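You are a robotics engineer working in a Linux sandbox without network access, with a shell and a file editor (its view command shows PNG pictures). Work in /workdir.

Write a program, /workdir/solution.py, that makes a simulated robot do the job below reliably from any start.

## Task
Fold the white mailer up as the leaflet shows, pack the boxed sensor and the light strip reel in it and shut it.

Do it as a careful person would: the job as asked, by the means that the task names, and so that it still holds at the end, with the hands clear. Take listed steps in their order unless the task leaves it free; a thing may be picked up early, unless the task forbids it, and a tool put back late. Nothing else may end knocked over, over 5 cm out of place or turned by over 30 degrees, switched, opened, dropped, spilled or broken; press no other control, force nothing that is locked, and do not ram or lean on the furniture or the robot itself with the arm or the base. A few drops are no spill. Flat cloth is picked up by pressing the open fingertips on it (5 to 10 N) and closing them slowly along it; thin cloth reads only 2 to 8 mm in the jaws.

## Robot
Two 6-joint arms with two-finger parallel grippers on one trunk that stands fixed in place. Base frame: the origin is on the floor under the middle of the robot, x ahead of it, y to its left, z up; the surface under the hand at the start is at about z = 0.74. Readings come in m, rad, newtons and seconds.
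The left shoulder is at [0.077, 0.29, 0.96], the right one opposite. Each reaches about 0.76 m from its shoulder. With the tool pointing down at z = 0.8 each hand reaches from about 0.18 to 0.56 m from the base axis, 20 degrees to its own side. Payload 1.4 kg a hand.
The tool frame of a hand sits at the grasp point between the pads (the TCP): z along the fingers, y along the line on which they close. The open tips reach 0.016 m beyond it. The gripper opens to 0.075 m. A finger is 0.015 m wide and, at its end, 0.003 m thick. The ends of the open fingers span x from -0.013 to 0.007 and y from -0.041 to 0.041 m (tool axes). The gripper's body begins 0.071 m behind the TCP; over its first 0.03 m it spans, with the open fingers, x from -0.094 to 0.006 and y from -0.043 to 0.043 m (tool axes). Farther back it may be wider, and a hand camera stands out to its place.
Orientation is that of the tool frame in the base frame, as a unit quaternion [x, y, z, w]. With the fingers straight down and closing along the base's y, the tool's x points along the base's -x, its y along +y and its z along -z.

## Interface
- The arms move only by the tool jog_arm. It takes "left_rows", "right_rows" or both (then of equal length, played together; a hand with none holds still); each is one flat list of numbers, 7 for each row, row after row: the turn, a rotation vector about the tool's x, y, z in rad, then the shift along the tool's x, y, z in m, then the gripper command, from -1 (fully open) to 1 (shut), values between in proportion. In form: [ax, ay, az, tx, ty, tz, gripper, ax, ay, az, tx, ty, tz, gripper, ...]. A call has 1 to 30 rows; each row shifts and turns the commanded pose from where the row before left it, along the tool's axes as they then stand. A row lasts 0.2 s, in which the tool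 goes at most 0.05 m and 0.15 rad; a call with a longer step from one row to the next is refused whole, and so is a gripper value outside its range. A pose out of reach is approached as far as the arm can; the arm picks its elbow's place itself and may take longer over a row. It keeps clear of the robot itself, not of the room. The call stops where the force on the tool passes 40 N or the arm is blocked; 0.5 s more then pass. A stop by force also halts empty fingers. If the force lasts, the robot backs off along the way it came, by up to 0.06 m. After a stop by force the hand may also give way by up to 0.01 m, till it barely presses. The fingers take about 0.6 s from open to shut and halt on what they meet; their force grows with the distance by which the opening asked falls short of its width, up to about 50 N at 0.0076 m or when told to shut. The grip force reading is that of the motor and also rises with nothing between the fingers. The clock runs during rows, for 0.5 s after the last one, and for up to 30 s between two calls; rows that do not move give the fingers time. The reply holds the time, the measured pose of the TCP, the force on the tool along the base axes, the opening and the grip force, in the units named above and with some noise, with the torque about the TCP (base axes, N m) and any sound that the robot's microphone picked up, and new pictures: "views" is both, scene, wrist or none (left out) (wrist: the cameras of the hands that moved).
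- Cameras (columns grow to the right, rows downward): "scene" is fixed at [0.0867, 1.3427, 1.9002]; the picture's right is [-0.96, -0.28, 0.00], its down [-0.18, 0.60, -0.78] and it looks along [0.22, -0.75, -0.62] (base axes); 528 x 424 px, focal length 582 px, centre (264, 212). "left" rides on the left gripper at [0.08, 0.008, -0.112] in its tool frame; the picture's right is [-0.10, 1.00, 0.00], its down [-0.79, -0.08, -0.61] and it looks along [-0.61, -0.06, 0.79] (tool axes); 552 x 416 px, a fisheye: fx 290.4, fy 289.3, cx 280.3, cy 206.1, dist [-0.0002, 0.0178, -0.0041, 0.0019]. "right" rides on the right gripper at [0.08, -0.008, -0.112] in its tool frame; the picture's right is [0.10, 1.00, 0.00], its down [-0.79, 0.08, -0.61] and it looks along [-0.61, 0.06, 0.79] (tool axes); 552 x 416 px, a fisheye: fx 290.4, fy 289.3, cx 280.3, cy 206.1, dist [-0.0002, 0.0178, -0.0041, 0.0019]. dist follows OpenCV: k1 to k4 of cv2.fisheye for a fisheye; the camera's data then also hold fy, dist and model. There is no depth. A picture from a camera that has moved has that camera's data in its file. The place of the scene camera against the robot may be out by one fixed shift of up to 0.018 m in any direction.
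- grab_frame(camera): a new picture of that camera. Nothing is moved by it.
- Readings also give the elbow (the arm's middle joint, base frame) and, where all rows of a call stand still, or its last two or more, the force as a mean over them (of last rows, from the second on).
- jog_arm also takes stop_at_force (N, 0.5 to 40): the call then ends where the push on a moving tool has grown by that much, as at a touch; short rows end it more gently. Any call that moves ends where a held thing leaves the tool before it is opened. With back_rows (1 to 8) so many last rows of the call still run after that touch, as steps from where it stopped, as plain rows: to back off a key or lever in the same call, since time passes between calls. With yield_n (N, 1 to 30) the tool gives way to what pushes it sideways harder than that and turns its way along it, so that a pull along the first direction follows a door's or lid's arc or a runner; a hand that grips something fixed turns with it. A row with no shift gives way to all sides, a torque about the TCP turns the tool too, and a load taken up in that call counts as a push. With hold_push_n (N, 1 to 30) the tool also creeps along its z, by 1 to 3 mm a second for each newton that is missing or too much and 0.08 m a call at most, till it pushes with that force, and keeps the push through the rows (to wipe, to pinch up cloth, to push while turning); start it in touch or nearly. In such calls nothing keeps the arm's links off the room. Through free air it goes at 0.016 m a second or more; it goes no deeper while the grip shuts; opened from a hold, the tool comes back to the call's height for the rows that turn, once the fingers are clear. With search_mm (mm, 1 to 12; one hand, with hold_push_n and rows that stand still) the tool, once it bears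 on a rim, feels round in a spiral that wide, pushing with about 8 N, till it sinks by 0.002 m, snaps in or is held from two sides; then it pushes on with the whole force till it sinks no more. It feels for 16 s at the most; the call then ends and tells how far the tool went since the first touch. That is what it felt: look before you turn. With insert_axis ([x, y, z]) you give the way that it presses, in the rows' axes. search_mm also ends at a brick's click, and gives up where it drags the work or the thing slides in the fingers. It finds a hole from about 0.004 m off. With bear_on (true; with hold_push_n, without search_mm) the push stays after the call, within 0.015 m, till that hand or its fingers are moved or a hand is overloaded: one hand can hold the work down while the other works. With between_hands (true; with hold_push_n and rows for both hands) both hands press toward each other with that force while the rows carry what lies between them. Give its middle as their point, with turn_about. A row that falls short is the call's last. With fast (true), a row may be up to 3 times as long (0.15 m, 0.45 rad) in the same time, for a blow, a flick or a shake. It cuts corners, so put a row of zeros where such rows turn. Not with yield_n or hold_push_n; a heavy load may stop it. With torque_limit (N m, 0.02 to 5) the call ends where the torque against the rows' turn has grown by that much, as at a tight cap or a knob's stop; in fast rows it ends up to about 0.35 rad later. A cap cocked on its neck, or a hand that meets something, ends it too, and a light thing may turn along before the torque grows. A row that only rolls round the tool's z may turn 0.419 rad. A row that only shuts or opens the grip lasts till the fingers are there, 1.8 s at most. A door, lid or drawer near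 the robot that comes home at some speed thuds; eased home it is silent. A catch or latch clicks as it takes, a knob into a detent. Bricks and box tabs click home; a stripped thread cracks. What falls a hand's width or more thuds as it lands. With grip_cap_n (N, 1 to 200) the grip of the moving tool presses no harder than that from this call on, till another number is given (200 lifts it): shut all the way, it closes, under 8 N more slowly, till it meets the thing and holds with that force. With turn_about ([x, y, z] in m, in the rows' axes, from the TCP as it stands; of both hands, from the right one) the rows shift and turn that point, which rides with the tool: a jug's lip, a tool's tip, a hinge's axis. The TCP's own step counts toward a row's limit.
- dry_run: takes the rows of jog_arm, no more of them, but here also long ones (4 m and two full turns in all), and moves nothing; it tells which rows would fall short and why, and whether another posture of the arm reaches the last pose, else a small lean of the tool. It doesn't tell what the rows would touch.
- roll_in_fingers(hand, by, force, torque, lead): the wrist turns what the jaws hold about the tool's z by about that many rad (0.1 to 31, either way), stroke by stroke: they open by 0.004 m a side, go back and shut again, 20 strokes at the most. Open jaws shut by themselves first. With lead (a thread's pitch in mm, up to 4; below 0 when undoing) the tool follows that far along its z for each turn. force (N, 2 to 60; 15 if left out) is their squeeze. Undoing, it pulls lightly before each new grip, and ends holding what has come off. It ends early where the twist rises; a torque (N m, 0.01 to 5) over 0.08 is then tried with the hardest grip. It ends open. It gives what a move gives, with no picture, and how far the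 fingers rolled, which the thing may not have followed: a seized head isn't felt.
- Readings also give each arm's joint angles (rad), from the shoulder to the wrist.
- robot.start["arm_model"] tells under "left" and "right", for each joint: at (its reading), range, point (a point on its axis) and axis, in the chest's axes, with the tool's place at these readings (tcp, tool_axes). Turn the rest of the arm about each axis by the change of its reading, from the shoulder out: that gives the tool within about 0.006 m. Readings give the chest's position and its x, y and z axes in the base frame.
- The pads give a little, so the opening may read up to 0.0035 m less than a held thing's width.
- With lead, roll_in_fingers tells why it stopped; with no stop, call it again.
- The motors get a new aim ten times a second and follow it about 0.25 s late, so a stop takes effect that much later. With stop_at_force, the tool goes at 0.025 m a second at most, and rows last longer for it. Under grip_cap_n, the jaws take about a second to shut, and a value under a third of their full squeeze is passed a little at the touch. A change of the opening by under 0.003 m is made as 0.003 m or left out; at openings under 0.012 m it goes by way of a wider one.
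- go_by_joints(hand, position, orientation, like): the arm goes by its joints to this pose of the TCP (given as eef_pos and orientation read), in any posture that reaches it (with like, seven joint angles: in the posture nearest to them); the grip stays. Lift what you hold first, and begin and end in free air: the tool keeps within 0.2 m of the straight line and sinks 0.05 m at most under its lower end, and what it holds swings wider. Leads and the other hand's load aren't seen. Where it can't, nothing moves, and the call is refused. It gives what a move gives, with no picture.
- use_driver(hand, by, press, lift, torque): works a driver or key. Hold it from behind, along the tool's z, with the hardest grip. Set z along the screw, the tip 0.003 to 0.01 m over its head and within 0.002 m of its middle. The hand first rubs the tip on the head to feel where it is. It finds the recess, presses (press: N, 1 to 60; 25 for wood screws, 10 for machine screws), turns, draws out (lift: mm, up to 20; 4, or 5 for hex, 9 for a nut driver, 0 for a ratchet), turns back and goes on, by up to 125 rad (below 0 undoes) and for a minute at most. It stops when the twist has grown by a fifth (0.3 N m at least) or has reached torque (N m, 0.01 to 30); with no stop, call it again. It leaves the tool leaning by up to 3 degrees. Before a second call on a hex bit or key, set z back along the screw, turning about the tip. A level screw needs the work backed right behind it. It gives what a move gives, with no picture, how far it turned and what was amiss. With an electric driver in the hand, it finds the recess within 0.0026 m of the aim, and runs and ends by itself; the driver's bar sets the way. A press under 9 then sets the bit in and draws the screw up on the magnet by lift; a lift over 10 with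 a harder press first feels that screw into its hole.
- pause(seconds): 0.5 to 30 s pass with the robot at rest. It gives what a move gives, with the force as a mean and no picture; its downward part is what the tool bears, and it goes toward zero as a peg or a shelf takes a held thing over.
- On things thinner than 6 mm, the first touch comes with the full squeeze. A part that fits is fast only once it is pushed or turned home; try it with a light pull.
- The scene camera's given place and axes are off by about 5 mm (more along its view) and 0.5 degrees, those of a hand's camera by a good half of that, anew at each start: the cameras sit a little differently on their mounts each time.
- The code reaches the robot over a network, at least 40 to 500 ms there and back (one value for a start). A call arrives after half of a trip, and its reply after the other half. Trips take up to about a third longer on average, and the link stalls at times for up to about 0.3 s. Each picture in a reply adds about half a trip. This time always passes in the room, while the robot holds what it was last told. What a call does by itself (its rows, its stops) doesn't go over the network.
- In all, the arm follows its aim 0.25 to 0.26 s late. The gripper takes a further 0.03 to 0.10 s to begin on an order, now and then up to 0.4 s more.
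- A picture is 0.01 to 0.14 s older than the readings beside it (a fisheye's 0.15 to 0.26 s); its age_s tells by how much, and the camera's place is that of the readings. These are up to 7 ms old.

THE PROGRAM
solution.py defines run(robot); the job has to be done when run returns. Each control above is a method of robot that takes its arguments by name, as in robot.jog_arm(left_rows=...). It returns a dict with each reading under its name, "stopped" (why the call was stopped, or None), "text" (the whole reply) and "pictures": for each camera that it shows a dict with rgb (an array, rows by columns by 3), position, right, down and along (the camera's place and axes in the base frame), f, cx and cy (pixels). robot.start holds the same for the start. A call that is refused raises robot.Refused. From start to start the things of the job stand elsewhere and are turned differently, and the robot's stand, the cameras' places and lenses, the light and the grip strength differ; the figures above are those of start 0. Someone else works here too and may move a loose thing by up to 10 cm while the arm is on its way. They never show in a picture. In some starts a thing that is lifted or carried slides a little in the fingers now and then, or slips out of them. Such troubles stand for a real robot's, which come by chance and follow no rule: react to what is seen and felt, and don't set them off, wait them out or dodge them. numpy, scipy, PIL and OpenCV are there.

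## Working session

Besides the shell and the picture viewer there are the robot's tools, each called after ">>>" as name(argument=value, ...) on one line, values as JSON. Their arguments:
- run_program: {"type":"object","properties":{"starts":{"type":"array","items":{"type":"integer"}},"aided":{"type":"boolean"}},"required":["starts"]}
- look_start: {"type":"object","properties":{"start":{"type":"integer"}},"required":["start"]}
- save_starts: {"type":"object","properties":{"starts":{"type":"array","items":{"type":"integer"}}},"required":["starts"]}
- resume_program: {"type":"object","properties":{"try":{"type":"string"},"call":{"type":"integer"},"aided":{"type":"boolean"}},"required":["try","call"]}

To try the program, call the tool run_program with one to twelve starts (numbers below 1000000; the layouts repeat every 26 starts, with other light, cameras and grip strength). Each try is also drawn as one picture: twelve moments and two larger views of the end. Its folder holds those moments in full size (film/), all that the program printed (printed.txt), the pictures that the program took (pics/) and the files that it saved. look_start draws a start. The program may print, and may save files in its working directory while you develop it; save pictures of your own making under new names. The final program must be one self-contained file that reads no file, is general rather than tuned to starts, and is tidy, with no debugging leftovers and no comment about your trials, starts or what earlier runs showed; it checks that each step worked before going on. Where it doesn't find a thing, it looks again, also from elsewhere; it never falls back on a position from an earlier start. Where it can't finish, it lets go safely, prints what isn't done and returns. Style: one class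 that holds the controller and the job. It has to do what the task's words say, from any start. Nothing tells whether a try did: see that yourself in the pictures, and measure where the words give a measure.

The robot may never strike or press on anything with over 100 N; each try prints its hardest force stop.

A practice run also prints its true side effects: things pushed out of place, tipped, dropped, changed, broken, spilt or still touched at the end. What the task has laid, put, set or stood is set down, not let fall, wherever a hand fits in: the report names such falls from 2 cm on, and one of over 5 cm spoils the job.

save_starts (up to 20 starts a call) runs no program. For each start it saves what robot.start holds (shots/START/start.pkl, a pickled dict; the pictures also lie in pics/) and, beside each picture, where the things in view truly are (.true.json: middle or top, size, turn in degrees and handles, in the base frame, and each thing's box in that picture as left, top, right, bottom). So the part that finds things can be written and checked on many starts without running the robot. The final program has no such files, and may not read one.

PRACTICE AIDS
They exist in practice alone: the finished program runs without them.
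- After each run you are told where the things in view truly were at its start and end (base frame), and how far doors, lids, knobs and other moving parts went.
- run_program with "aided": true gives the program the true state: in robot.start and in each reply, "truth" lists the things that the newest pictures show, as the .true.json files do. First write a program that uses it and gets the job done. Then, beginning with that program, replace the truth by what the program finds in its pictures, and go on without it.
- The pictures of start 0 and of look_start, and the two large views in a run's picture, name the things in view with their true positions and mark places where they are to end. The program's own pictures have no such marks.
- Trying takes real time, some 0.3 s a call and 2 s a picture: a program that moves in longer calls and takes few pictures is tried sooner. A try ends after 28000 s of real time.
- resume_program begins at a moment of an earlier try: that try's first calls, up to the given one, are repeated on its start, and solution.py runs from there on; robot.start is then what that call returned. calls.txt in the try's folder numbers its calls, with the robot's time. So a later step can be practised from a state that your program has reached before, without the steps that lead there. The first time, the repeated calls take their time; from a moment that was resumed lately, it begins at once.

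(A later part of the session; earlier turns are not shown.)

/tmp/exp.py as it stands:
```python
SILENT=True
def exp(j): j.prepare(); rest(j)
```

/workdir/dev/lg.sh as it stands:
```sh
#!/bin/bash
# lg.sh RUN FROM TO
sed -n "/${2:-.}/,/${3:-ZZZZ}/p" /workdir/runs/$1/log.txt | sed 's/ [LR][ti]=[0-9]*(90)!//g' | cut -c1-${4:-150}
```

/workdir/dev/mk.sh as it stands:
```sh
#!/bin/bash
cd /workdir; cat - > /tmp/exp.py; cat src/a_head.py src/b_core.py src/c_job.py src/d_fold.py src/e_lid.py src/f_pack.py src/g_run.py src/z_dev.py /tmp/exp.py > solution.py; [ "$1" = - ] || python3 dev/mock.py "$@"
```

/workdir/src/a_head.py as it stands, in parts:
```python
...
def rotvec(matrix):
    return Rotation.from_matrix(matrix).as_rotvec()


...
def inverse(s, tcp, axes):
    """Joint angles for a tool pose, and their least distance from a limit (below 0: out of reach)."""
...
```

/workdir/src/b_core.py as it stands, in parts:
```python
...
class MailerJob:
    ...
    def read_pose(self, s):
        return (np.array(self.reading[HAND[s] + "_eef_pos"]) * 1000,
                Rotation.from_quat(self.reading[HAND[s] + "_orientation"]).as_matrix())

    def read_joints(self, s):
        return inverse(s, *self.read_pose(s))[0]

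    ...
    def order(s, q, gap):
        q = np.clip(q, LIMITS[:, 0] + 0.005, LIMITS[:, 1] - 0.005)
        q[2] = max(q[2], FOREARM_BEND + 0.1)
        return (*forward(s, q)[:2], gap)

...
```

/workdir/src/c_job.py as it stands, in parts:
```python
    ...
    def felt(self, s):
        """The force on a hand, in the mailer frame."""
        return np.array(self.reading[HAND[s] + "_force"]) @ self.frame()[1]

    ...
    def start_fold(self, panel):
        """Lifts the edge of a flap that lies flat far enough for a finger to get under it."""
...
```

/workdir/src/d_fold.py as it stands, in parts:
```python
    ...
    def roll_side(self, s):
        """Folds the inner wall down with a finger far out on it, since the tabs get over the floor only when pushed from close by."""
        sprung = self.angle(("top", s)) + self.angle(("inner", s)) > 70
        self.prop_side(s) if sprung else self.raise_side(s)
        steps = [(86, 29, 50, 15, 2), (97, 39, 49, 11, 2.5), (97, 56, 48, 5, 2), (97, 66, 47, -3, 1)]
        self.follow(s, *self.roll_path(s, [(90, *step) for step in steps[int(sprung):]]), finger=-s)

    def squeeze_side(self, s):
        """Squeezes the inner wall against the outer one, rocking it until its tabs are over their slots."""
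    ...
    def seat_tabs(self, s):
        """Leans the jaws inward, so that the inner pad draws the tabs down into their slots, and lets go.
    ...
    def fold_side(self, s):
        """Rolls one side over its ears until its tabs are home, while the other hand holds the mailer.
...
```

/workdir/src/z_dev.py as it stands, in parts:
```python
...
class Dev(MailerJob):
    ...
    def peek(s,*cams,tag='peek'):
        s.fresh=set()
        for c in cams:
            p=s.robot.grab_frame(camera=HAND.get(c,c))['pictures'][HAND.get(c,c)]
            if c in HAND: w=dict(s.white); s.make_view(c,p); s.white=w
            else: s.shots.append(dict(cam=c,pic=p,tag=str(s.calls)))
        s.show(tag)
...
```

```bash
cd /workdir && for r in runs/115_start*; do echo "$r: $(grep -E 'bent|squeezed|leant|rocked|open |pressed|left the tool|CK roll' $r/log.txt | sed 's/|.*//; s/!! [0-9]* .*left the tool.*/LEFT/; s/== CK roll_side(\(-*1\)).*/\n    S\1/' | tr -s ' ' | tr '\n' ';' | sed 's/; *S/\n   S/g' | cut -c1-420)"; done
```

```text
runs/115_start260:  LEFT;
   S-1; bent [ 1.1 8.1 -0.6]; squeezed 9.0 [ -7.7 -84. 21.5]; leant 9.0 10.5 [ -3.1 -74.2 20.3] -3.36 0.0; leant 13.0 13.7 [ -2.8 -74.6 20.1] -7.31 2.0; open 38.2 [ -6.9 -84.4 23.1];
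   S1; bent [ 3.8 -3.7 4.2]; squeezed 9.4 [-10.7 84.3 20.2]; leant 9.0 9.7 [-9.9 67.8 19. ] 3.98 0.0; leant 13.0 12.1 [-8.5 66.1 18.3] 7.05 2.0; open 38.2 [-9.6 83.6 25.9]; pressed [ 1.4 -3.2 8. ];
runs/115_start262:  LEFT;
   S-1; bent [1.1 5.4 3.6]; squeezed 9.1 [-10.9 -88.3 19.7]; leant 9.0 10.3 [ -7.7 -75.5 19.1] -4.77 0.0; leant 13.0 12.2 [ -7.4 -73.2 18.7] -7.38 2.0; open 38.4 [ -9.7 -87.5 20.7];
   S1; bent [ 1.1 -8.6 3.9]; squeezed 9.9 [-7.6 86.7 22.4]; leant 9.0 9.5 [-5.1 68.9 21.6] 4.61 0.0; leant 13.0 12.2 [-4.9 66.6 20.7] 7.93 2.0; open 38.4 [-7.2 84.5 24.6]; pressed [ 1.6 -5.6 8.3];
runs/115_start264: 
   S-1; bent [-0.3 7.3 2.4]; squeezed 9.4 [-10.8 -87.7 20.2]; leant 9.0 10.1 [ -6.5 -71.8 20. ] -3.22 0.0; leant 13.0 12.5 [ -6.6 -69.7 19.6] -6.21 0.0; leant 17.0 15.2 [ -5.7 -66.4 19.2] -9.17 2.0; open 38.2 [ -7.6 -84.5 24. ];
   S1; bent [-1.8 -9.5 2.5]; squeezed 9.4 [-8.8 86.7 22.3]; leant 9.0 10.1 [-7.2 70.9 20.4] 4.04 0.0; leant 13.0 12.5 [-6.6 66.7 20.1] 6.6 2.0; open 38.2 [-8. 84.9 24.9]; pressed [-48.9 6. -23.4]; pressed [-0.5 -3. 6.7];
runs/115_start266: 
runs/115_start268: 
   S-1; bent [0.5 6.8 2.7]; LEFT; LEFT; squeezed 9.3 [ -8.4 -85.7 20.2]; leant 9.0 9.3 [ -6.3 -69.3 20.5] -2.87 0.0; leant 13.0 11.5 [ -5. -64.4 20.4] -5.74 0.0; leant 17.0 14.1 [ -4.4 -61.4 19.4] -8.32 2.0; open 38.2 [ -7.9 -84.2 21. ];
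   S1; bent [ 0.9 -8.7 3.7]; squeezed 9.5 [-9.3 87.5 21.4]; leant 9.0 9.5 [-7.3 68.4 20.5] 3.36 0.0; leant 13.0 11.7 [-5.7 65. 20.2] 6.12 0.0; leant 17.0 14.7 [-5.3 63.5 19.5] 9.76 2.0; open 38.4 [-7.6 84.1 22.5]; pressed [-45.9 2.1 -24.6]; pressed [-48.4 5. -25.5]; pressed [ 1.8 -2.8 6.3];
runs/115_start270:  LEFT;
   S-1; bent [2.1 8.1 3.3]; squeezed 9.0 [-13.6 -89.5 18.9]; leant 9.0 9.2 [-12. -73.4 18.6] -2.12 0.0; leant 13.0 11.2 [-11. -66.3 18.4] -4.43 0.0; leant 17.0 14.4 [ -9.7 -66.1 18.3] -7.78 2.0; open 38.2 [ -9.2 -85. 26.4];
   S1; bent [ 0.7 -7.6 3.5]; squeezed 9.0 [-9.7 85.2 21.4]; leant 9.0 9.2 [-8.7 65.6 21.9] 3.07 0.0; leant 13.0 9.6 [-6.9 57.6 24.3] 4.37 0.0; leant 17.0 14.0 [-7.6 57.5 20.1] 8.37 2.0; open 38.2 [-8.4 82.1 22.3]; pressed [ 2.9 -4.7 6.9];
runs/115_start273: 
   S-1; bent [ 0.2 10.6 2.6]; LEFT; squeezed 9.5 [ -9.6 -88.6 16.5]; leant 9.0 9.0 [ -6.7 -62.7 14.7] -1.35 0.0; leant 13.0 9.5 [ -3.7 -53.7 17.2] -2.51 0.0; leant 17.0 12.6 [ -4.6 -49.3 14.5] -5.51 0.0; leant 21.0 16.8 [ -3.8 -50.5 13.9] -9.32 0.0; leant 24.0 19.6 [ -3.4 -51.5 13.7] -11.94 0.0; open 38.4 [ -6. -79.5 19.9];
runs/115_start274:  LEFT;
   S-1; bent [2.1 8.9 4.1]; squeezed 9.4 [ -7.9 -87.7 20.9]; leant 9.0 9.4 [ -6.2 -69.7 20.4] -1.9 0.0; leant 13.0 10.9 [ -4.4 -61.7 20.4] -3.82 0.0; leant 17.0 14.0 [ -4.5 -62.5 19.5] -7.25 2.0; open 38.3 [ -6.4 -84.5 21.9];
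   S1; bent [-1.6 -9.1 2.4]; squeezed 9.4 [-8.4 86. 21.3]; leant 9.0 9.4 [-3.9 68.2 21.6] 3.17 0.0; leant 13.0 10.9 [-2.7 60. 21.1] 5.23 0.0; leant 17.0 13.7 [-2.2 61. 21.7] 8.61 2.0; open 37.6 [-7.6 83.3 21.1]; pressed [-3.9 -4.1 8. ];
runs/115_start276:  LEFT;
   S-1; bent [1.1 8.5 2.4]; squeezed 9.2 [ -6.4 -84.8 22.9]; leant 9.0 9.2 [ -3.5 -66. 24.3] -1.68 0.0; leant 13.0 9.5 [ -2.4 -59.1 26.9] -3.33 0.0; leant 17.0 13.7 [ -2.8 -58.7 23.2] -7.31 2.0; open 38.4 [ -2. -82.5 26.6];
   S1; bent [-0.2 -9. 1.3]; squeezed 9.0 [-7.8 84.3 22.2]; leant 9.0 9.5 [-5.5 67.7 21.4] 3.32 0.0; leant 13.0 11.5 [-4.8 61.5 20.5] 5.7 2.0; open 38.4 [-7.3 83.6 22.5]; pressed [ 0.2 -6.3 8.4];
runs/115_start278:  LEFT;
   S-1; bent [0.7 6.6 3.5]; squeezed 9.1 [ -9.8 -85.8 21.7]; leant 9.0 10.1 [ -8.2 -68. 20.7] -3.83 0.0; leant 13.0 12.2 [ -6.9 -65.1 20.3] -6.58 0.0; leant 17.0 14.6 [ -6.6 -62.5 19.8] -9.4 2.0; open 38.4 [ -8.5 -84. 22.6];
   S1; bent [ 0.7 -7.4 3.7]; squeezed 9.6 [-8. 86.9 21.9]; leant 9.0 9.4 [-5.1 68.9 22.8] 4.35 0.0; leant 13.0 11.8 [-4.4 65.5 21.6] 6.91 2.0; open 38.4 [-6.3 84.6 25.6]; LEFT; pressed [ 1.6 -4.4 6.8];
runs/115_start280: 
   S-1; bent [-0. 6.3 3. ]; squeezed 9.2 [-10.1 -85.6 20.6]; leant 9.0 9.5 [ -7.1 -69. 20.1] -2.63 0.0; leant 13.0 12.2 [ -6.7 -69.7 19.8] -6.19 0.0; leant 17.0 14.9 [ -6.1 -67.3 19.7] -9.16 2.0; open 38.2 [ -8.9 -83.6 23.5];
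   S1; bent [ 1.6 -6.9 2.3]; squeezed 9.2 [-9.4 84.9 20.8]; leant 9.0 9.4 [-6.9 69. 20.2] 3.06 0.0; leant 13.0 12.4 [-6.7 68. 19.8] 6.9 2.0; open 38.2 [-8.6 84.4 24. ]; pressed [ 3.9 -7.1 6.4];
runs/115_start285: 
   S-1; bent [0.5 8.3 3. ]; squeezed 9.7 [ -9.7 -89.3 19.1]; leant 9.0 10.8 [ -3.3 -76. 18.1] -4.39 0.0; leant 13.0 14.3 [ -3.5 -77.3 17.8] -8.11 2.0; open 37.5 [ -7.6 -87.8 21.3]; LEFT;
   S1; bent [ 4.4 -7.7 7.2]; LEFT; squeezed 9.5 [-9.4 87.5 17.7]; leant 9.0 9.7 [-4.9 63.2 16.6] 3.32 0.0; leant 13.0 11.6 [-4.2 59.9 16.3] 5.79 0.0; leant 17.0 14.3 [-3.5 56.9 16. ] 8.67 2.0; open 38.1 [-5.9 78.9 26.2]; pressed [-4.9 -5.9 6.4];
```

```bash
cd /workdir && dev/lg.sh 115_start285 'CK fold_front' 'CK start_sides' 200; dev/lg.sh 115_start270 'CK fold_front' 'CK start_sides' 200; dev/lg.sh 115_start268 'CK close_lid' zzzz 200;  dev/lg.sh 115_start264 'CK close_lid' zzzz 200; grep -c . runs/115_start*/log.txt | tr '\n' ' '; grep -h "Looking again" runs/115_start*/log.txt
dev/mk.sh - <<'E'
def exp(j):
    j.trace=1
    real=j.play
    def play(o,rest=1,**k):
        try: real(o,rest,**k)
        finally:
            if 1 in o:
                p,R=j.read_pose(1); c,Rc=j.order(1,inverse(1,*j.command[1])[0],0)[:2] if not o[1] else o[1][-1][:2]
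                print('      play',j.calls,len(o[1]),'err',c-p,'%.1f'%np.linalg.norm(c-p),'rot %.3f'%np.linalg.norm(rotvec(R.T@Rc)),'dq',np.round(100*(inverse(1,c,Rc)[0]-j.read_joints(1)),1),'F',j.felt(1))
    j.play=play
    j.start_fold(('wing',1))
E
```

```text
== CK fold_front 29 47.2
   drag 1.27 1.0 [180 100   0] [   0 -190    0]
   expected [387.  -17.6] 21.68
  #10 Llook  | 378 -6 18.7 
  #11 Rlook  | 379 -5 19.0 
  #12 Rlook  | 379 -5 19.0 
   gap 61.0 [-82.4 -79.2   2. ] 1.16 0.87
   gap 55.9 [-83.4 -75.6   0.3] [-1.9 -1.7 22.4]
  #13 Rlook Rfe~22 | 377 -5 18.6 
  #14 Llook  | 377 -7 18.6 
   land -0.31 [-1.  -1.3  8.4]
   hover [ -97.4 -153.4    0.7] [ 1.  -0.4 -1.8]
   gap 2.4 [ -91.1 -100.1   11.7]
   peak [ -56.3 -105.9   36.1]
   !! 94 ['stopped in row 1 (left hand): the force on the tool passed its limit at 41 N (the readings are from after the stop); the commanded pose is now the measured one']
Looking again because a hand was stopped on its way.
  #15 Llook F~49 Rfe~2 | 378 -5 18.8 
  #16 Rlook  | 378 -6 18.9 
== CK fold_front 108 161.0
  #17 Llook  | 378 -7 18.8 
  #18 Rlook  | 380 -9 19.1 
   peak [ -5.6 -57.7  18.7]
  #19 Rlook F~92 Lfe~-43 Rfe~-41 | 381 -9 18.9 
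== CK start_sides 147 212.0
== CK fold_front 49 84.9
   drag 1.29 1.0 [180 100   0] [   0 -190    0]
   expected [385.4 -21.9] 21.8
  #14 Llook  | 378 -38 22.6 
  #15 Rlook  | 379 -39 23.0 
   drag 1.29 1.0 [180 100   0] [   0 -190    0]
   expected [389.1 -19.7] 21.82
  #16 Llook  | 388 -19 21.5 
  #17 Rlook  | 388 -20 21.6 
  #18 Rlook  | 388 -19 21.7 
   gap 60.0 [-83.4 -79.3   2. ] 0.11 0.76
   gap 55.6 [-82.9 -75.8   0.6] [-3.5 -2.1 22.9]
  #19 Rlook Rfe~21 | 387 -19 21.5 
  #20 Llook  | 386 -20 21.6 
   land -0.7 [-0.4 -0.2  9.7]
   hover [ -95.8 -154.7    0.3] [ 0.1  0.2 -0.6]
   gap 2.4 [-96.1 -98.   10.3]
   peak [ -50.4 -107.    39.8]
   !! 129 ['stopped in row 1 (left hand): the force on the tool passed its limit at 40 N (the readings are from after the stop); the commanded pose is now the measured one']
Looking again because a hand was stopped on its way.
  #21 Llook F~48 Rfe~2 | 386 -17 21.5 
  #22 Rlook  | 386 -18 21.6 
== CK fold_front 143 217.9
  #23 Llook  | 385 -19 21.6 
  #24 Rlook  | 391 -24 22.1 
   peak [ -9.2 -58.3  20.8]
  #25 Rlook F~92 Lfe~-41 Rfe~-39 | 393 -24 21.9 
== CK start_sides 182 269.6
== CK close_lid 635 894.4
  #75 Rlook Lw~95 | 417 2 1.7 
  #77 Llook  | 419 -1 1.8 
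   backed [ 57.1 -15.5  33.2] [-0.5 -0.5  1.5]
  #78 Llook  | 419 -1 1.8 
   lowered 45.3
   pushed [-12.8   5.9 -18.4]
   pushed [-23.8   5.8 -20. ]
   pushed [-31.9   6.4 -31.5]
   pushed [-32.6   6.  -36.3]
   pressed [-45.9   2.1 -24.6]
  #80 Rlook LID~20 | 402 20 -7.7 
  #82 Llook  | 404 17 -7.7 
   backed [ 57.1 -15.4  33.2] [0.4 0.1 1.2]
  #83 Llook  | 404 17 -7.7 
   lowered 45.7
   pushed [-16.2   5.4 -20.9]
   pushed [-24.5   7.4 -21.5]
   pushed [-36.5   5.7 -31.7]
   pushed [-39.6   6.8 -36. ]
   pressed [-48.4   5.  -25.5]
  #85 Rlook TUCK~66 | 400 38 -20.7 
  #87 Llook  | 399 36 -20.7 
   backed [ 56.3 -14.8  36.2] [ 1.9  2.1 -2.4]
  #88 Llook  | 399 36 -20.7 
   lowered 46.0
   pushed [2.  0.3 1. ]
   pushed [-6.4 -0.4 -2.5]
   pushed [-2.4 -0.1 -0.7]
   pushed [-2.5 -0.4 -3.3]
   pressed [ 1.8 -2.8  6.3]
  #90 Rlook LID~84 TUCK~85 | 383 44 -21.1 
  #92 Llook  | 383 42 -21.3 
   heights 63.13 60.12
DONE
== CK close_lid 627 945.4
  #74 Rlook  | 418 -3 -1.9 
  #76 Llook Rw~97 | 418 -5 -1.8 
   backed [ 55.9 -15.5  34. ] [ 4.6 -0.7 -0.9]
  #77 Llook  | 418 -5 -1.9 
   lowered 46.0
   pushed [-11.2   7.1 -19.4]
   pushed [-29.7   6.9 -26.5]
   pushed [-43.4   8.8 -35. ]
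   pushed [-45.4   8.5 -38.1]
   pressed [-48.9   6.  -23.4]
  #79 Rlook LID~19 | 389 16 -12.7 
  #81 Llook  | 391 14 -12.6 
   backed [ 57.9 -15.6  35.6] [ 2.8  1.  -0.9]
  #82 Llook  | 391 14 -12.6 
   lowered 46.0
   pushed [-2.4  1.8 -0.9]
   pushed [-10.3   1.1  -5.1]
   pushed [-6.   0.8 -1.1]
   pushed [-4.8  0.2 -2.6]
   pressed [-0.5 -3.   6.7]
  #84 Rlook LID~85 TUCK~104 | 379 19 -12.9 
  #86 Llook  | 379 17 -13.1 
   heights 64.25 60.88
DONE
runs/115_start260/log.txt:166 runs/115_start262/log.txt:166 runs/115_start264/log.txt:174 runs/115_start266/log.txt:62 runs/115_start268/log.txt:189 runs/115_start270/log.txt:177 runs/115_start273/log.txt:105 runs/115_start274/log.txt:168 runs/115_start276/log.txt:164 runs/115_start278/log.txt:177 runs/115_start280/log.txt:159 runs/115_start285/log.txt:168 Looking again because a hand was stopped on its way.
Looking again because a hand was stopped on its way.
Looking again because a hand was stopped on its way.
Looking again because the mailer is not to be seen as it should be.
Looking again because a hand was stopped on its way.
```

>>> resume_program(try="115_start266", call=171, aided=true)

```text
start 266: the program ran to its end; ended at 285 s after 17 calls; force stops 0; side effects: none; picture: runs/116_start266/film.png
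truly, at the start (base frame, m): white mailer middle [0.462, -0.036, 0.741], turned -114.0 degrees; boxed sensor middle [0.568, 0.343, 0.749], turned -140.0 degrees; white mailer inside top [0.466, -0.038, 0.743], turned -114.0 degrees; light strip reel middle [0.471, -0.476, 0.748], turned -149.0 degrees; white mailer right inner wall middle [0.383, -0.213, 0.741], turned to 0.0 degrees (shut 90.0, open 0.0); white mailer right wall top middle [0.397, -0.182, 0.741], turned to 0.0 degrees (shut 90.0, open 0.0)
truly, at the end (base frame, m): white mailer middle [0.399, 0.003, 0.742], turned -85.0 degrees; boxed sensor middle [0.568, 0.343, 0.749], turned -140.0 degrees; white mailer inside top [0.403, 0.003, 0.743], turned -85.0 degrees; light strip reel middle [0.471, -0.476, 0.748], turned -149.0 degrees; white mailer left lid wing middle [0.564, 0.122, 0.749], turned to 19.6 degrees (shut 90.0, open 0.0); white mailer left back ear middle [0.476, 0.125, 0.742], turned to 0.1 degrees (shut 90.0, open 0.0); white mailer lid middle [0.573, 0.018, 0.741], turned to 0.0 degrees (shut 90.0, open 0.0); white mailer back wall middle [0.487, 0.011, 0.742], turned to -0.0 degrees (shut 90.0, open 0.0); white mailer tuck flap middle [0.655, 0.025, 0.742], turned to 0.1 degrees (shut 90.0, open 0.0); white mailer left outer wall middle [0.388, 0.128, 0.742], turned to 0.0 degrees (shut 90.0, open 0.0); white mailer left wall top middle [0.385, 0.162, 0.742], turned to 1.2 degrees (shut 90.0, open 0.0); white mailer left inner wall middle [0.383, 0.195, 0.751], turned to 17.1 degrees (shut 90.0, open 0.0); white mailer right lid wing middle [0.583, -0.087, 0.742], turned to 0.0 degrees (shut 90.0, open 0.0); white mailer left front ear middle [0.318, 0.105, 0.772], turned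 to -40.3 degrees (shut 90.0, open 0.0); white mailer right back ear middle [0.496, -0.104, 0.742], turned to 0.0 degrees (shut 90.0, open 0.0); white mailer front wall middle [0.344, -0.002, 0.773], turned to 91.1 degrees (shut 90.0, open 0.0)
truly, parts that move: white mailer right inner wall turns from 90 (shut) to 0 (open) degrees: 0 at the start, 0 to 48.1 on the way, 19.1 at the end; white mailer right wall top turns from 90 (shut) to 0 (open) degrees: 0 at the start, -0.1 to 6.5 on the way, 1.3 at the end; white mailer right front ear turns from 90 (shut) to 0 (open) degrees: -0 at the start, -76.9 to 53.7 on the way, -40.3 at the end; white mailer right outer wall turns from 90 (shut) to 0 (open) degrees: -0 at the start, -0.1 to 0.2 on the way, -0 at the end; white mailer left front ear turns from 90 (shut) to 0 (open) degrees: -0 at the start, -76.9 to -0 on the way, -40.3 at the end; white mailer front wall turns from 90 (shut) to 0 (open) degrees: 0 at the start, 0 to 160.8 on the way, 91.1 at the end; white mailer right back ear turns from 90 (shut) to 0 (open) degrees: 0 at the start, 0 to 0 on the way, 0 at the end; white mailer left outer wall turns from 90 (shut) to 0 (open) degrees: -0 at the start, -0.1 to 0.8 on the way, 0 at the end
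      play 172 7 err [ 5.4 -2.1 -3.6] 6.9 rot 0.024 dq [ 0.5  2.  -1.2 -2.2  1.6 -1.3] F [-3.9  1.4  0.1]
      play 173 2 err [-1.7 -0.6 -9.1] 9.3 rot 0.018 dq [-0.3  1.5  1.  -2.1 -1.2  1.3] F [0.3 0.1 0.6]
      play 174 1 err [ 6.2 -3.1 -1.8] 7.1 rot 0.024 dq [-0.3  1.7 -1.7 -1.6 -1.1  1. ] F [-2.6  0.4  0.7]
      play 175 1 err [ -7.2   2.9 -11.9] 14.2 rot 0.042 dq [-0.3  2.   0.   1.8 -1.1 -1.1] F [0.  0.4 0.9]
  #0 Llook F=91 Lfe=-40 Li=17 | 404 -6 3.2 d [ 1 14] 1.8
      play 177 1 err [ 8.2  2.2 -0.5] 8.5 rot 0.026 dq [-0.4  1.6 -1.8 -1.8  1.5 -1. ] F [-4.1  1.3  0.9]
      play 178 1 err [ 7.8  2.5 -0.2] 8.1 rot 0.026 dq [-0.4  1.5 -1.7 -1.6  1.6 -1. ] F [-2.9  0.6  0.8]
      play 179 1 err [ 2.   3.3 -3.2] 5.0 rot 0.014 dq [-0.4  1.4 -1.6  0.8  0.7 -1. ] F [-3.6  1.8  0.5]
      play 180 3 err [-28.2   9.9 -36.8] 47.4 rot 0.113 dq [-0.4  5.1  2.9  3.1 -1.9  0.1] F [-1.9  0.2  8.2]
      play 181 1 err [-127.7   33.6  -96.9] 163.8 rot 0.472 dq [-0.5 15.9  8.3 22.9 -9.4  6.4] F [-2.4  1.6 24.8]
   share -3.0 0.24 [164.  143.7 -12. ] [-2.4  1.6 24.8]
      play 182 1 err [-126.8   29.5  -97.1] 162.4 rot 0.462 dq [ 1.5 16.3  8.  21.8 -7.8  3.1] F [-2.6  6.3 26.4]
   share -1.2 0.75 [163.8 143.2 -12.2] [-2.6  6.3 26.4]
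      play 183 0 err [-126.8   29.4  -97. ] 162.3 rot 0.460 dq [ 1.6 16.2  8.3 21.4 -7.8  2.7] F [-3.1  4.6 25.6]
   gap 64.0 [163.7  78.3   2. ] -1.2 0.75
      play 184 12 err [ -79.3    9.3 -111.5] 137.1 rot 0.362 dq [  2.   15.9   5.8   9.9 -22.6   4.8] F [ 2.2  2.3 22.9]
   gap 54.8 [170.8  73.9  -4. ] [ 2.2  2.3 22.9]
  #1 peek Lw=47 | 404 -6 3.2 d [ 1 14] 1.8
      play 186 0 err [ -78.8    4.7 -118.2] 142.1 rot 0.373 dq [  1.9  15.8   6.9   7.4 -26.2   5. ] F [ 0.5  2.4 23.1]
      play 187 7 err [ 2.1 -3.9 10.4] 11.3 rot 0.046 dq [-0.1 -3.2  2.  -2.1 -1.7  1.6] F [ 3.3 -2.1 -1.1]
  #2 Llook Lw=20 | 401 -9 3.5 d [-1 15] 1.5
DONE
```

```bash
cd /workdir && grep -h -B2 "blocked" runs/1[01]*/log.txt runs/[89]?_*/log.txt 2>/dev/null | grep -v '^--' | cut -c1-130 | head -30; for r in runs/115_start*; do echo -n "$(sed -n '/CK fold_back/,/land/p' $r/log.txt | grep -c gap) "; done
dev/mk.sh - <<'E'
def exp(j):
    j.trace=0
    j.fold_side(-1)
E
grep CK runs/115_start273/log.txt | tail -2; grep CK runs/115_start268/log.txt | tail -1;  grep CK runs/115_start264/log.txt | tail -1
dev/mk.sh - <<'E'
def exp(j):
    s=-1
    j.trace=3; j.roll_side(s); j.peek(s,-s); j.squeeze_side(s); j.peek(s,-s); j.seat_tabs(s); j.peek(s,-s,'scene')
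E
```

```text
   gap 48.3 [-82.4 -81.4  -2.3] [-1.9 -2.3 22. ]
  #15 peek Rfe=46 | 440 15 -1.1 d [8 4] 0.1
   !! 66 ['stopped in row 2 (right hand): the arm was blocked (hand on something outside); the commanded pose is now the measured 
   !! 222 ['right hand out of reach, approached as far as the arm can: row 1 (row 1: the arm would meet the other arm; short by 0.
   !! 224 ['left hand out of reach, approached as far as the arm can: row 8 (row 8: joint 4 at its end (1 is at the shoulder); sho
   !! 232 ['stopped in row 2 (left hand): the arm was blocked (arm near the other arm); the commanded pose is now the measured one
   pushed [ 7.7 -6.8 -2.8]
  #103 peek LID=87 TUCK=44 | 412 4 -0.7 d [ 1 17] 6.7
   !! 693 ['stopped in row 6 (left hand): the arm was blocked (hand on something outside); the commanded pose is now the measured 
  #127 Llook TUCK=65(77)! Lt=84(90)! Li=96(90)! Rt=79(90)! | 526 4 -6.2 d [12  7] 1.2
== CK lower_lid(1) 767 1165.0
   !! 768 ['stopped in row 10 (left hand): the arm was blocked; the commanded pose is now the measured one']
  #131 Rlook LID=43(84)! TUCK=60(76)! Lt=84(90)! Li=96(90)! Rt=79(90)! | 572 -24 -6.6 d [-4 16] 1.6
  #132 LLOOKFAIL LID=43(84)! TUCK=60(76)! Lt=84(90)! Li=96(90)! Rt=79(90)! | 572 -24 -6.6 d [-4 16] 1.6
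   !! 788 ['stopped in row 19 (left hand): the arm was blocked; the commanded pose is now the measured one']
  #24 Llook  | 402 -7 3.7 
  #25 Llook  | 402 -7 3.7 
   !! 197 ['stopped in row 1 (left hand): the arm was blocked (hand on something outside); the commanded pose is now the measured 
  #29 Llook  | 394 -11 4.4 
  #30 Llook  | 394 -10 4.4 
   !! 240 ['stopped in row 1 (left hand): the arm was blocked (hand on something outside); the commanded pose is now the measured 
== CK fold_back 252 378.7
  #33 Llook  | 392 -10 3.9 
   !! 262 ['stopped in row 1 (left hand): the arm was blocked (hand on something outside); the commanded pose is now the measured 
2 4 2 4 2 2 2 2 2 2 2 2 == CK fold_side(-1) 346 574.1
== CK roll_side(-1) 388 638.5
  #90 Rlook LID~84 TUCK~85 | 383 44 -21.1 
  #84 Rlook LID~85 TUCK~104 | 379 19 -12.9 
```

>>> resume_program(try="115_start273", call=388, aided=true)

```text
start 273: the program ran to its end; ended at 702 s after 61 calls; force stops 0; side effects: kit mailer front is still touched; kit mailer right side is still touched; kit mailer right inner is still touched; picture: runs/117_start273/film.png
truly, at the start (base frame, m): white mailer middle [0.484, -0.093, 0.741], turned -102.0 degrees; boxed sensor middle [0.55, 0.281, 0.749], turned 129.0 degrees; white mailer inside top [0.488, -0.094, 0.743], turned -102.0 degrees; light strip reel middle [0.523, -0.411, 0.748], turned 25.0 degrees; white mailer left front ear middle [0.423, 0.038, 0.741], turned to -0.0 degrees (shut 90.0, open 0.0); white mailer front wall middle [0.398, -0.075, 0.741], turned to 0.0 degrees (shut 90.0, open 0.0); white mailer left wall top middle [0.517, 0.064, 0.741], turned to 0.0 degrees (shut 90.0, open 0.0); white mailer left outer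 wall middle [0.51, 0.029, 0.741], turned to -0.0 degrees (shut 90.0, open 0.0); white mailer left inner wall middle [0.525, 0.097, 0.741], turned to 0.0 degrees (shut 90.0, open 0.0); white mailer right front ear middle [0.376, -0.187, 0.741], turned to -0.0 degrees (shut 90.0, open 0.0); white mailer left back ear middle [0.593, 0.002, 0.741], turned to 0.0 degrees (shut 90.0, open 0.0); white mailer right inner wall middle [0.444, -0.283, 0.741], turned to 0.0 degrees (shut 90.0, open 0.0); white mailer back wall middle [0.57, -0.111, 0.741], turned to -0.0 degrees (shut 90.0, open 0.0); white mailer right outer wall middle [0.458, -0.215, 0.741], turned to -0.0 degrees (shut 90.0, open 0.0); white mailer right wall top middle [0.451, -0.249, 0.741], turned to 0.0 degrees (shut 90.0, open 0.0); white mailer left lid wing middle [0.677, -0.026, 0.741], turned to 0.0 degrees (shut 90.0, open 0.0)
truly, at the end (base frame, m): white mailer middle [0.373, 0.005, 0.8], turned -79.0 degrees; boxed sensor middle [0.51, 0.376, 0.749], turned -179.0 degrees; light strip reel middle [0.523, -0.411, 0.748], turned 25.0 degrees; white mailer right front ear middle [0.371, -0.075, 0.863], turned to 89.1 degrees (shut 90.0, open 0.0); white mailer right inner wall middle [0.403, -0.053, 0.855], turned to 105.1 degrees (shut 90.0, open 0.0); white mailer right outer wall middle [0.403, -0.077, 0.849], turned to 87.4 degrees (shut 90.0, open 0.0); white mailer right wall top middle [0.416, -0.066, 0.879], turned to 41.0 degrees (shut 90.0, open 0.0); white mailer right back ear middle [0.434, -0.07, 0.834], turned to 89.1 degrees (shut 90.0, open 0.0); white mailer front wall middle [0.331, 0.01, 0.852], turned to 85.1 degrees (shut 90.0, open 0.0); white mailer back wall middle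 [0.439, 0.018, 0.802], turned to 84.0 degrees (shut 90.0, open 0.0); white mailer left inner wall middle [0.343, 0.192, 0.767], turned to 17.1 degrees (shut 90.0, open 0.0); white mailer right lid wing middle [0.5, -0.057, 0.898], turned to 0.0 degrees (shut 90.0, open 0.0); white mailer left wall top middle [0.345, 0.158, 0.765], turned to 0.3 degrees (shut 90.0, open 0.0); white mailer lid middle [0.481, 0.043, 0.874], turned to -0.2 degrees (shut 90.0, open 0.0); white mailer left lid wing middle [0.46, 0.144, 0.851], turned to 5.2 degrees (shut 90.0, open 0.0); white mailer left outer wall middle [0.351, 0.125, 0.772], turned to 2.0 degrees (shut 90.0, open 0.0)
truly, parts that move: white mailer left front ear turns from 90 (shut) to 0 (open) degrees: -0 at the start, -77.2 to 156.2 on the way, 85.6 at the end; white mailer front wall turns from 90 (shut) to 0 (open) degrees: 0 at the start, 0 to 160.8 on the way, 85.1 at the end; white mailer left wall top turns from 90 (shut) to 0 (open) degrees: 0 at the start, -0.1 to 7.4 on the way, 0.3 at the end; white mailer left outer wall turns from 90 (shut) to 0 (open) degrees: -0 at the start, -0.1 to 2 on the way, 2 at the end; white mailer left inner wall turns from 90 (shut) to 0 (open) degrees: 0 at the start, 0 to 44.3 on the way, 17.1 at the end; white mailer right front ear turns from 90 (shut) to 0 (open) degrees: -0 at the start, -77.2 to 156 on the way, 89.1 at the end; white mailer left back ear turns from 90 (shut) to 0 (open) degrees: 0 at the start, -6.3 to 140.4 on the way, 72.5 at the end; white mailer right inner wall turns from 90 (shut) to 0 (open) degrees: 0 at the start, 0 to 132.3 on the way, 105.1 at the end
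== roll_side(-1)
   follow [  -8.  -136.2   74. ] [ 2.2 -4.7 -4.8] [0.  2.  0.3] [61.6  1.2 21.2 86.2 87.2 87.6]
   follow [  -8.  -114.5   83. ] [ 1.6 -1.6  0.6] [-0.   1.1 -0.8] [75.   1.7 22.2 87.8 88.3 87.6]
   follow [ -8.  -88.8  85.4] [-2.5 -2.8 -5.7] [ 0.   0.6 -1.5] [89.9  4.  27.4 89.5 89.6 87.6]
   follow [ -8.  -84.6  83.2] [-3.3 -2.4 -2.3] [-0.3  2.6 -4.6] [90.4  8.5 35.6 90.  90.  87.7]
   follow [ -8.  -81.   80.9] [-1.8 -2.4  2. ] [-0.9  3.2 -8.4] [90.4 18.7 49.8 90.  90.  87.7]
   follow [ -8.  -76.3  75.9] [ 1.8  6.3 15.2] [ -1.8  -0.7 -10.7] [83.4 37.3 93.6 88.8 89.  87.7]
   follow [ -8.  -73.1  67.5] [ 1.7 11.3 10.9] [-3.  -7.  -9.2] [ 85.8  36.4 102.5  89.1  89.2  87.7]
   follow [ -8.  -74.1  57.8] [ 0.4 10.6  2.6] [ -2.7 -10.9  -6.3] [ 85.7  38.1 100.5  89.   89.2  87.7]
   bent [ 0.4 10.6  2.6] [ 85.6  38.1 100.4  89.   89.2  87.7]
   follow [ -8.  -68.7  65.9] [-1.   3.3  2.4] [ 0.  0. -2.] [83.  30.  90.  88.8 89.  87.7]
   follow [ -8.  -52.9  67.4] [-0.5 -0.3  2.3] [-0.1  0.4 -1.3] [86.2 26.2 80.7 89.1 89.2 87.7]
   follow [ -8.  -36.9  66.8] [-0.4  0.8  1.1] [-0.6 -0.2 -0.3] [86.7 25.1 78.  89.2 89.3 87.7]
   follow [ -8.  -40.5  45.3] [0.4 3.  4. ] [ 0.  0. -2.] [79.7 26.6 97.3 88.4 88.7 87.8]
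   follow [ -8.  -51.3  29.5] [-1.9 -1.6 -8.4] [-0.4 -0.1 -1.5] [ 83.5  -2.  127.2  88.8  89.   87.8]
   follow [ -8.  -63.3  21.7] [-3.  -7.4 -9.5] [ 0.6  0.8 -3.7] [ 86.   -2.8 132.3  89.1  89.2  87.9]
   !! 419 ['stopped in row 2 (right hand): the held thing left the tool; the commanded pose is now the measured one']
   follow [ -8.  -71.2  19.2] [-1.5 -1.  10. ] [ 1.4  0.7 -5.1] [ 90.4  30.4 132.   90.1  90.1  88.7]
  #1 peek F=90 B=89 Lfe=86 Lbe=88 Lw=5 Rfe=90 Rbe=90 Ro=90 Rt=31 Ri=132 | 409 2 4.3 d [ 5 14] 1.7
   squeezed 9.5 [ -9.3 -87.2   8.9] [ 90.5  57.2 122.2  90.   89.9  88.9]
  #3 peek Rt=58 Ri=122 | 409 2 4.3 d [ 3 17] 0.7
   leant 9.0 9.0 [ -7.9 -59.7   6.9] -1.2 0.0 [ 90.4  60.2 119.4  89.9  89.9  88.9]
   leant 13.0 11.5 [ -6.5 -56.4   6.5] -3.69 0.0 [ 90.4  61.  118.6  90.   90.   89. ]
   leant 17.0 14.8 [ -6.  -53.1   6. ] -6.72 0.0 [ 90.4  61.8 117.9  90.   90.   89. ]
   leant 21.0 17.4 [ -4.4 -50.    6.9] -9.22 0.0 [ 90.4  61.4 118.2  90.   90.   89. ]
   leant 24.0 20.2 [ -3.7 -48.5   7.3] -11.67 0.0 [ 90.4  60.8 118.8  90.   90.   88.9]
   open 38.6 [ -7.5 -78.9  10.5] [ 88.1  45.7 107.   89.2  89.4  84.5]
  #6 peek F=85 B=84 Li=17 Ro=87 Rt=41 Ri=105 | 409 2 4.3 d [-36   9] 6.7 tilt 29
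DONE
```

```bash
cd /workdir; grep -h -E "bent|squeezed" runs/113_start*/log.txt runs/108_start*/log.txt | paste - - | tr -s ' ' | sed 's/squeezed/ | sq/' | awk '{print}' | cut -c1-170 | sed -E 's/ [0-9]+\.[0-9]* +[0-9]+\.[0-9]* +[0-9]+\.[0-9]* *\]/]/g' | head -40; dev/lg.sh 115_start268 'CK close_lid' backed | head -1; dev/lg.sh 115_start264 'CK close_lid' backed | head -1
```

```text
 bent [-0.8 10. 3.9] [87.3 86.1 48.7]	  | sq 9.5 [ -9.6 -88.1 20.4] [ 90.4 70.1 109.9]
 bent [ 3.3 -8.6 5.4] [88.6 98.1 38.7]	  | sq 9.5 [-8.5 89.2 20.3] [ 90.4 71.2 108.9]
 bent [1.5 5.4 1.4] [88.1 93.1 40.3]	  | sq 9.2 [-10.6 -85.4 19.8] [ 90.4 70.2 109.9]
  | sq 9.4 [ -4.5 -85.7 22.9] [ 90.4 79.6 100.7]	 squeezed 9.4 [ -3.1 -87.6 23.1] [90.4 80.5 99.8]
  | sq 9.2 [ -2.1 -87.9 23.9] [90.4 80.6 99.8]	 bent [1.5 8.8 3.6] [87.9 90. 46.3]
  | sq 9.4 [-10.1 -86.6 20.7] [ 90.4 69.2 110.8]	 bent [ 2.3 -5. 3.7] [89. 98.6 35.6]
  | sq 9.0 [-8.3 85.8 21.7] [ 90.4 71.4 108.7]	 squeezed 9.4 [-3.4 88.9 23.1] [ 90.4 80.1 100.2]
  | sq 9.6 [-6.5 90. 22.1] [90.4 81.9 98.5]	 squeezed 9.6 [-5.9 90.1 22.2] [90.4 83.3 97.1]
  | sq 9.6 [-6.9 90.2 21.5] [90.4 84.7 95.8]	 squeezed 9.6 [-6.6 89.6 22.2] [90.4 85.3 95.1]
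  | sq 9.6 [-5.9 89.7 21.2] [90.4 85.4 95.]	 squeezed 9.6 [-6.5 89.9 21.3] [90.4 85.9 94.5]
  | sq 9.6 [-6.6 89.6 20.1] [90.4 86.2 94.2]	 squeezed 9.6 [-7.4 90.8 21.5] [90.4 86.1 94.4]
  | sq 9.6 [-6.3 87.7 21.3] [90.4 86.6 93.9]	 squeezed 9.6 [-7.3 89.8 21.3] [90.4 86.7 93.8]
 bent [-0.5 6.3 3.9] [88.5 97.9 38.2]	  | sq 9.4 [-10.8 -86.7 21. ] [ 90.4 69.4 110.6]
 bent [-0. -8.9 3.3] [87.3 85.4 50.9]	  | sq 9.4 [-8.3 88.6 21.5] [ 90.4 70.6 109.5]
 bent [3.7 6. 4.5] [88.5 98.2 37.5]	  | sq 17.1 [-10.2 -83. 22.1] [90.4 72.6 98.5]
 bent [ 0.6 -9.6 2.6] [86.9 81.7 54.9]	  | sq 9.5 [-8.9 86.5 20.6] [ 90.4 70.8 109.3]
 bent [0.1 7.8 4.2] [88.6 98.2 38.4]	  | sq 9.3 [ -9.8 -86.4 21. ] [ 90.4 70.1 110.]
 bent [-0.2 -9.9 2.7] [87.7 88.8 46.7]	  | sq 9.3 [-7.3 85.3 22.4] [ 90.4 71.2 108.9]
 bent [1.4 5.9 4. ] [88.5 97.8 38.7]	  | sq 9.5 [-10.2 -87.7 21.1] [ 90.4 69.6 110.5]
 bent [ 1.1 -7.5 4. ] [87.4 85.2 51.7]	  | sq 9.4 [-7.4 84.9 22.7] [ 90.4 71.6 108.5]
 bent [1.2 8.6 3.6] [87.7 89.3 46.1]	  | sq 9.5 [-10.6 -87.3 20.9] [ 90.4 72.7 107.4]
 bent [ 0.8 -6. 3.8] [89.1 98.5 38.3]	  | sq 13.4 [-8. 82.4 23. ] [ 90.3 71.3 108.8]
 bent [1.4 7.1 4.7] [88.1 91.5 45.3]	  | sq 9.4 [ -9.2 -86.4 22.1] [ 90.4 68.8 111.2]
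 bent [ 0.8 -8.6 3.2] [87.6 87.6 48.5]	  | sq 9.1 [-8.3 86.8 20.9] [ 90.4 70.3 109.8]
 bent [1.2 6.3 5.3] [88.5 98.2 38.3]	  | sq 9.5 [ -9.2 -86.3 20.5] [ 90.4 70.7 109.4]
 bent [ 0.2 -6.7 3.9] [88.5 98.2 38.]	  | sq 9.1 [-9.4 86.1 21.3] [ 90.4 70.6 109.5]
 bent [1.5 5.4 3.5] [89.5 98.6 35.8]	  | sq 9.8 [-11.4 -87. 20.1] [ 90.4 69.4 110.7]
 bent [ 0.5 -9. 3.5] [87.6 88. 48.4]	  | sq 9.5 [-6.8 86.4 22.4] [ 90.4 71.3 108.8]
 bent [-0.7 8.3 2.4] [87.1 83.6 52.1]	  | sq 9.0 [ -9.3 -85.9 22.3] [ 90.4 69.3 110.7]
 bent [-0.3 -8.5 4.7] [88.5 98. 39.1]	  | sq 9.3 [-8.3 87.2 22.1] [ 90.4 71.2 108.9]
 bent [0.7 7.5 2.9] [86.2 76. 58.6]	  | sq 9.3 [ -9.9 -85.6 21.9] [ 90.4 69. 111.]
 bent [ 1.4 -7.7 5.1] [87.5 86.9 49.6]	  | sq 9.3 [-7.3 87.3 22. ] [ 90.4 71.5 108.6]
 bent [1.6 6.3 3.5] [87.7 88.8 46.5]	  | sq 9.0 [-12.1 -86.8 19.9] [ 90.4 68.9 111.1]
 bent [-0.1 -7.1 3.7] [88.5 98.2 37.6]	  | sq 9.0 [-8.2 85.7 21.8] [ 90.4 70.9 109.2]
 bent [0.8 8.5 4.2] [88.5 98. 38.2]	  | sq 9.4 [ -9.6 -87.7 20.7] [ 90.4 70. 110.1]
 bent [-0. -8.9 4.4] [88.5 98.1 38.3]	  | sq 11.0 [-10.1 86.8 20.7] [ 90.4 71.4 108.7]
 bent [1. 6.5 2. ] [90.3 99.5 33.3]	  | sq 9.2 [ -7.7 -85.1 21.1] [ 90.4 69.7 110.4]
 bent [ 2.6 -6.8 -0.3] [88.5 98.4 36.]	  | sq 19.1 [-8.2 77.9 24.2] [90.4 80.7 85.6]
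 bent [3.2 8.6 4.7] [88.6 97.9 38.7]	  | sq 9.6 [ -9.1 -88.8 21.3] [ 90.4 69. 111.]
 bent [-0.3 -8.8 3.5] [88.5 98.2 37.9]	  | sq 9.2 [-8.6 86. 21.3] [ 90.4 71.4 108.7]
== CK close_lid 635 894.4
== CK close_lid 627 945.4
```

```bash
cd /workdir && ls runs/117_start273/pics | head -30 | tr '\n' ' '; sed -n 1,60p dev/off.py
```

```text
439_right.json 439_right.png 441_right.json 441_right.png 443_right.json 443_right.png 445_right.json 445_right.png 447_right.json 447_right.png 449_right.json 449_right.png 451_right.json 451_right.png 453_right.json 453_right.png 454_right.json 454_right.png 456_right.json 456_right.png 458_right.json 458_right.png 460_right.json 460_right.png 462_right.json 462_right.png 464_right.json 464_right.png 467_right.json 467_right.png import sys,pickle,glob,json,time,warnings,numpy as np
warnings.simplefilter('ignore')
exec(''.join(open('/workdir/src/%s.py'%n).read() for n in('a_head','b_core','c_job','d_fold','e_lid','f_pack','g_run')))
exec(open('/workdir/src/z_dev.py').read().split('class Spy')[0])
class R: pass
def load(run): return pickle.load(open(glob.glob('/workdir/runs/%s*'%run)[0]+'/shots.pkl','rb'))
def job(sh):
    r=R(); r.start=sh['read']; j=MailerJob(r); j.state=sh['state'].copy(); j.cov=sh['cov'].copy(); j.rising=sh['rising']; j.white=dict(sh['white']); s=1 if sh['cam']=='left' else -1
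    j.note=lambda *a,seen=None,**k:setattr(j,'seen',seen) if seen else None; j.touched=sh.get('touched',True); j.table_edge=sh.get('edge',228); v=j.make_view(s,sh['pic']); j.take_view=lambda s:v
    return j,s,v
def draw(j,v,state,e=None,sc=1.0,txt=''):
    im=(255*(v['picture']['rgb'][:,:,::-1]/255.)**0.7).astype(np.uint8); im=cv2.resize(im,None,fx=sc,fy=sc,interpolation=cv2.INTER_CUBIC)
    if e is None: e=j.expected_edges(v,state); e['found']=np.ones(len(e['rim']),bool)
    for p,f,r in zip(e['pixel'],e['found'],e['rim']): cv2.circle(im,tuple(np.round((p+0.5)*sc).astype(int)),1,((255,255,0) if r else (0,255,0)) if f else (0,0,255),-1)
    cv2.putText(im,txt,(4,14),0,0.5,(0,255,255),1,cv2.LINE_AA); return im
def mosaic(ims,cols):
    while len(ims)%cols: ims.append(ims[0]*0)
    cv2.imwrite('/tmp/m.png',np.vstack([np.hstack(ims[i:i+cols]) for i in range(0,len(ims),cols)]))
```

```bash
cd /workdir && for r in 264 276 285 274; do grep "CK roll" runs/115_start$r/log.txt | tr '\n' ' '; echo $r; done
dev/mk.sh - <<'E'
def exp(j):
    s=-1 if not j.locked else 1
    j.trace=3; j.roll_side(s); j.squeeze_side(s)
E
```

```text
== CK roll_side(-1) 393 582.0 == CK roll_side(1) 456 670.3 264
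== CK roll_side(-1) 380 545.4 == CK roll_side(1) 445 629.1 276
== CK roll_side(-1) 413 600.5 == CK roll_side(1) 478 690.5 285
== CK roll_side(-1) 405 655.0 == CK roll_side(1) 466 749.9 274
```

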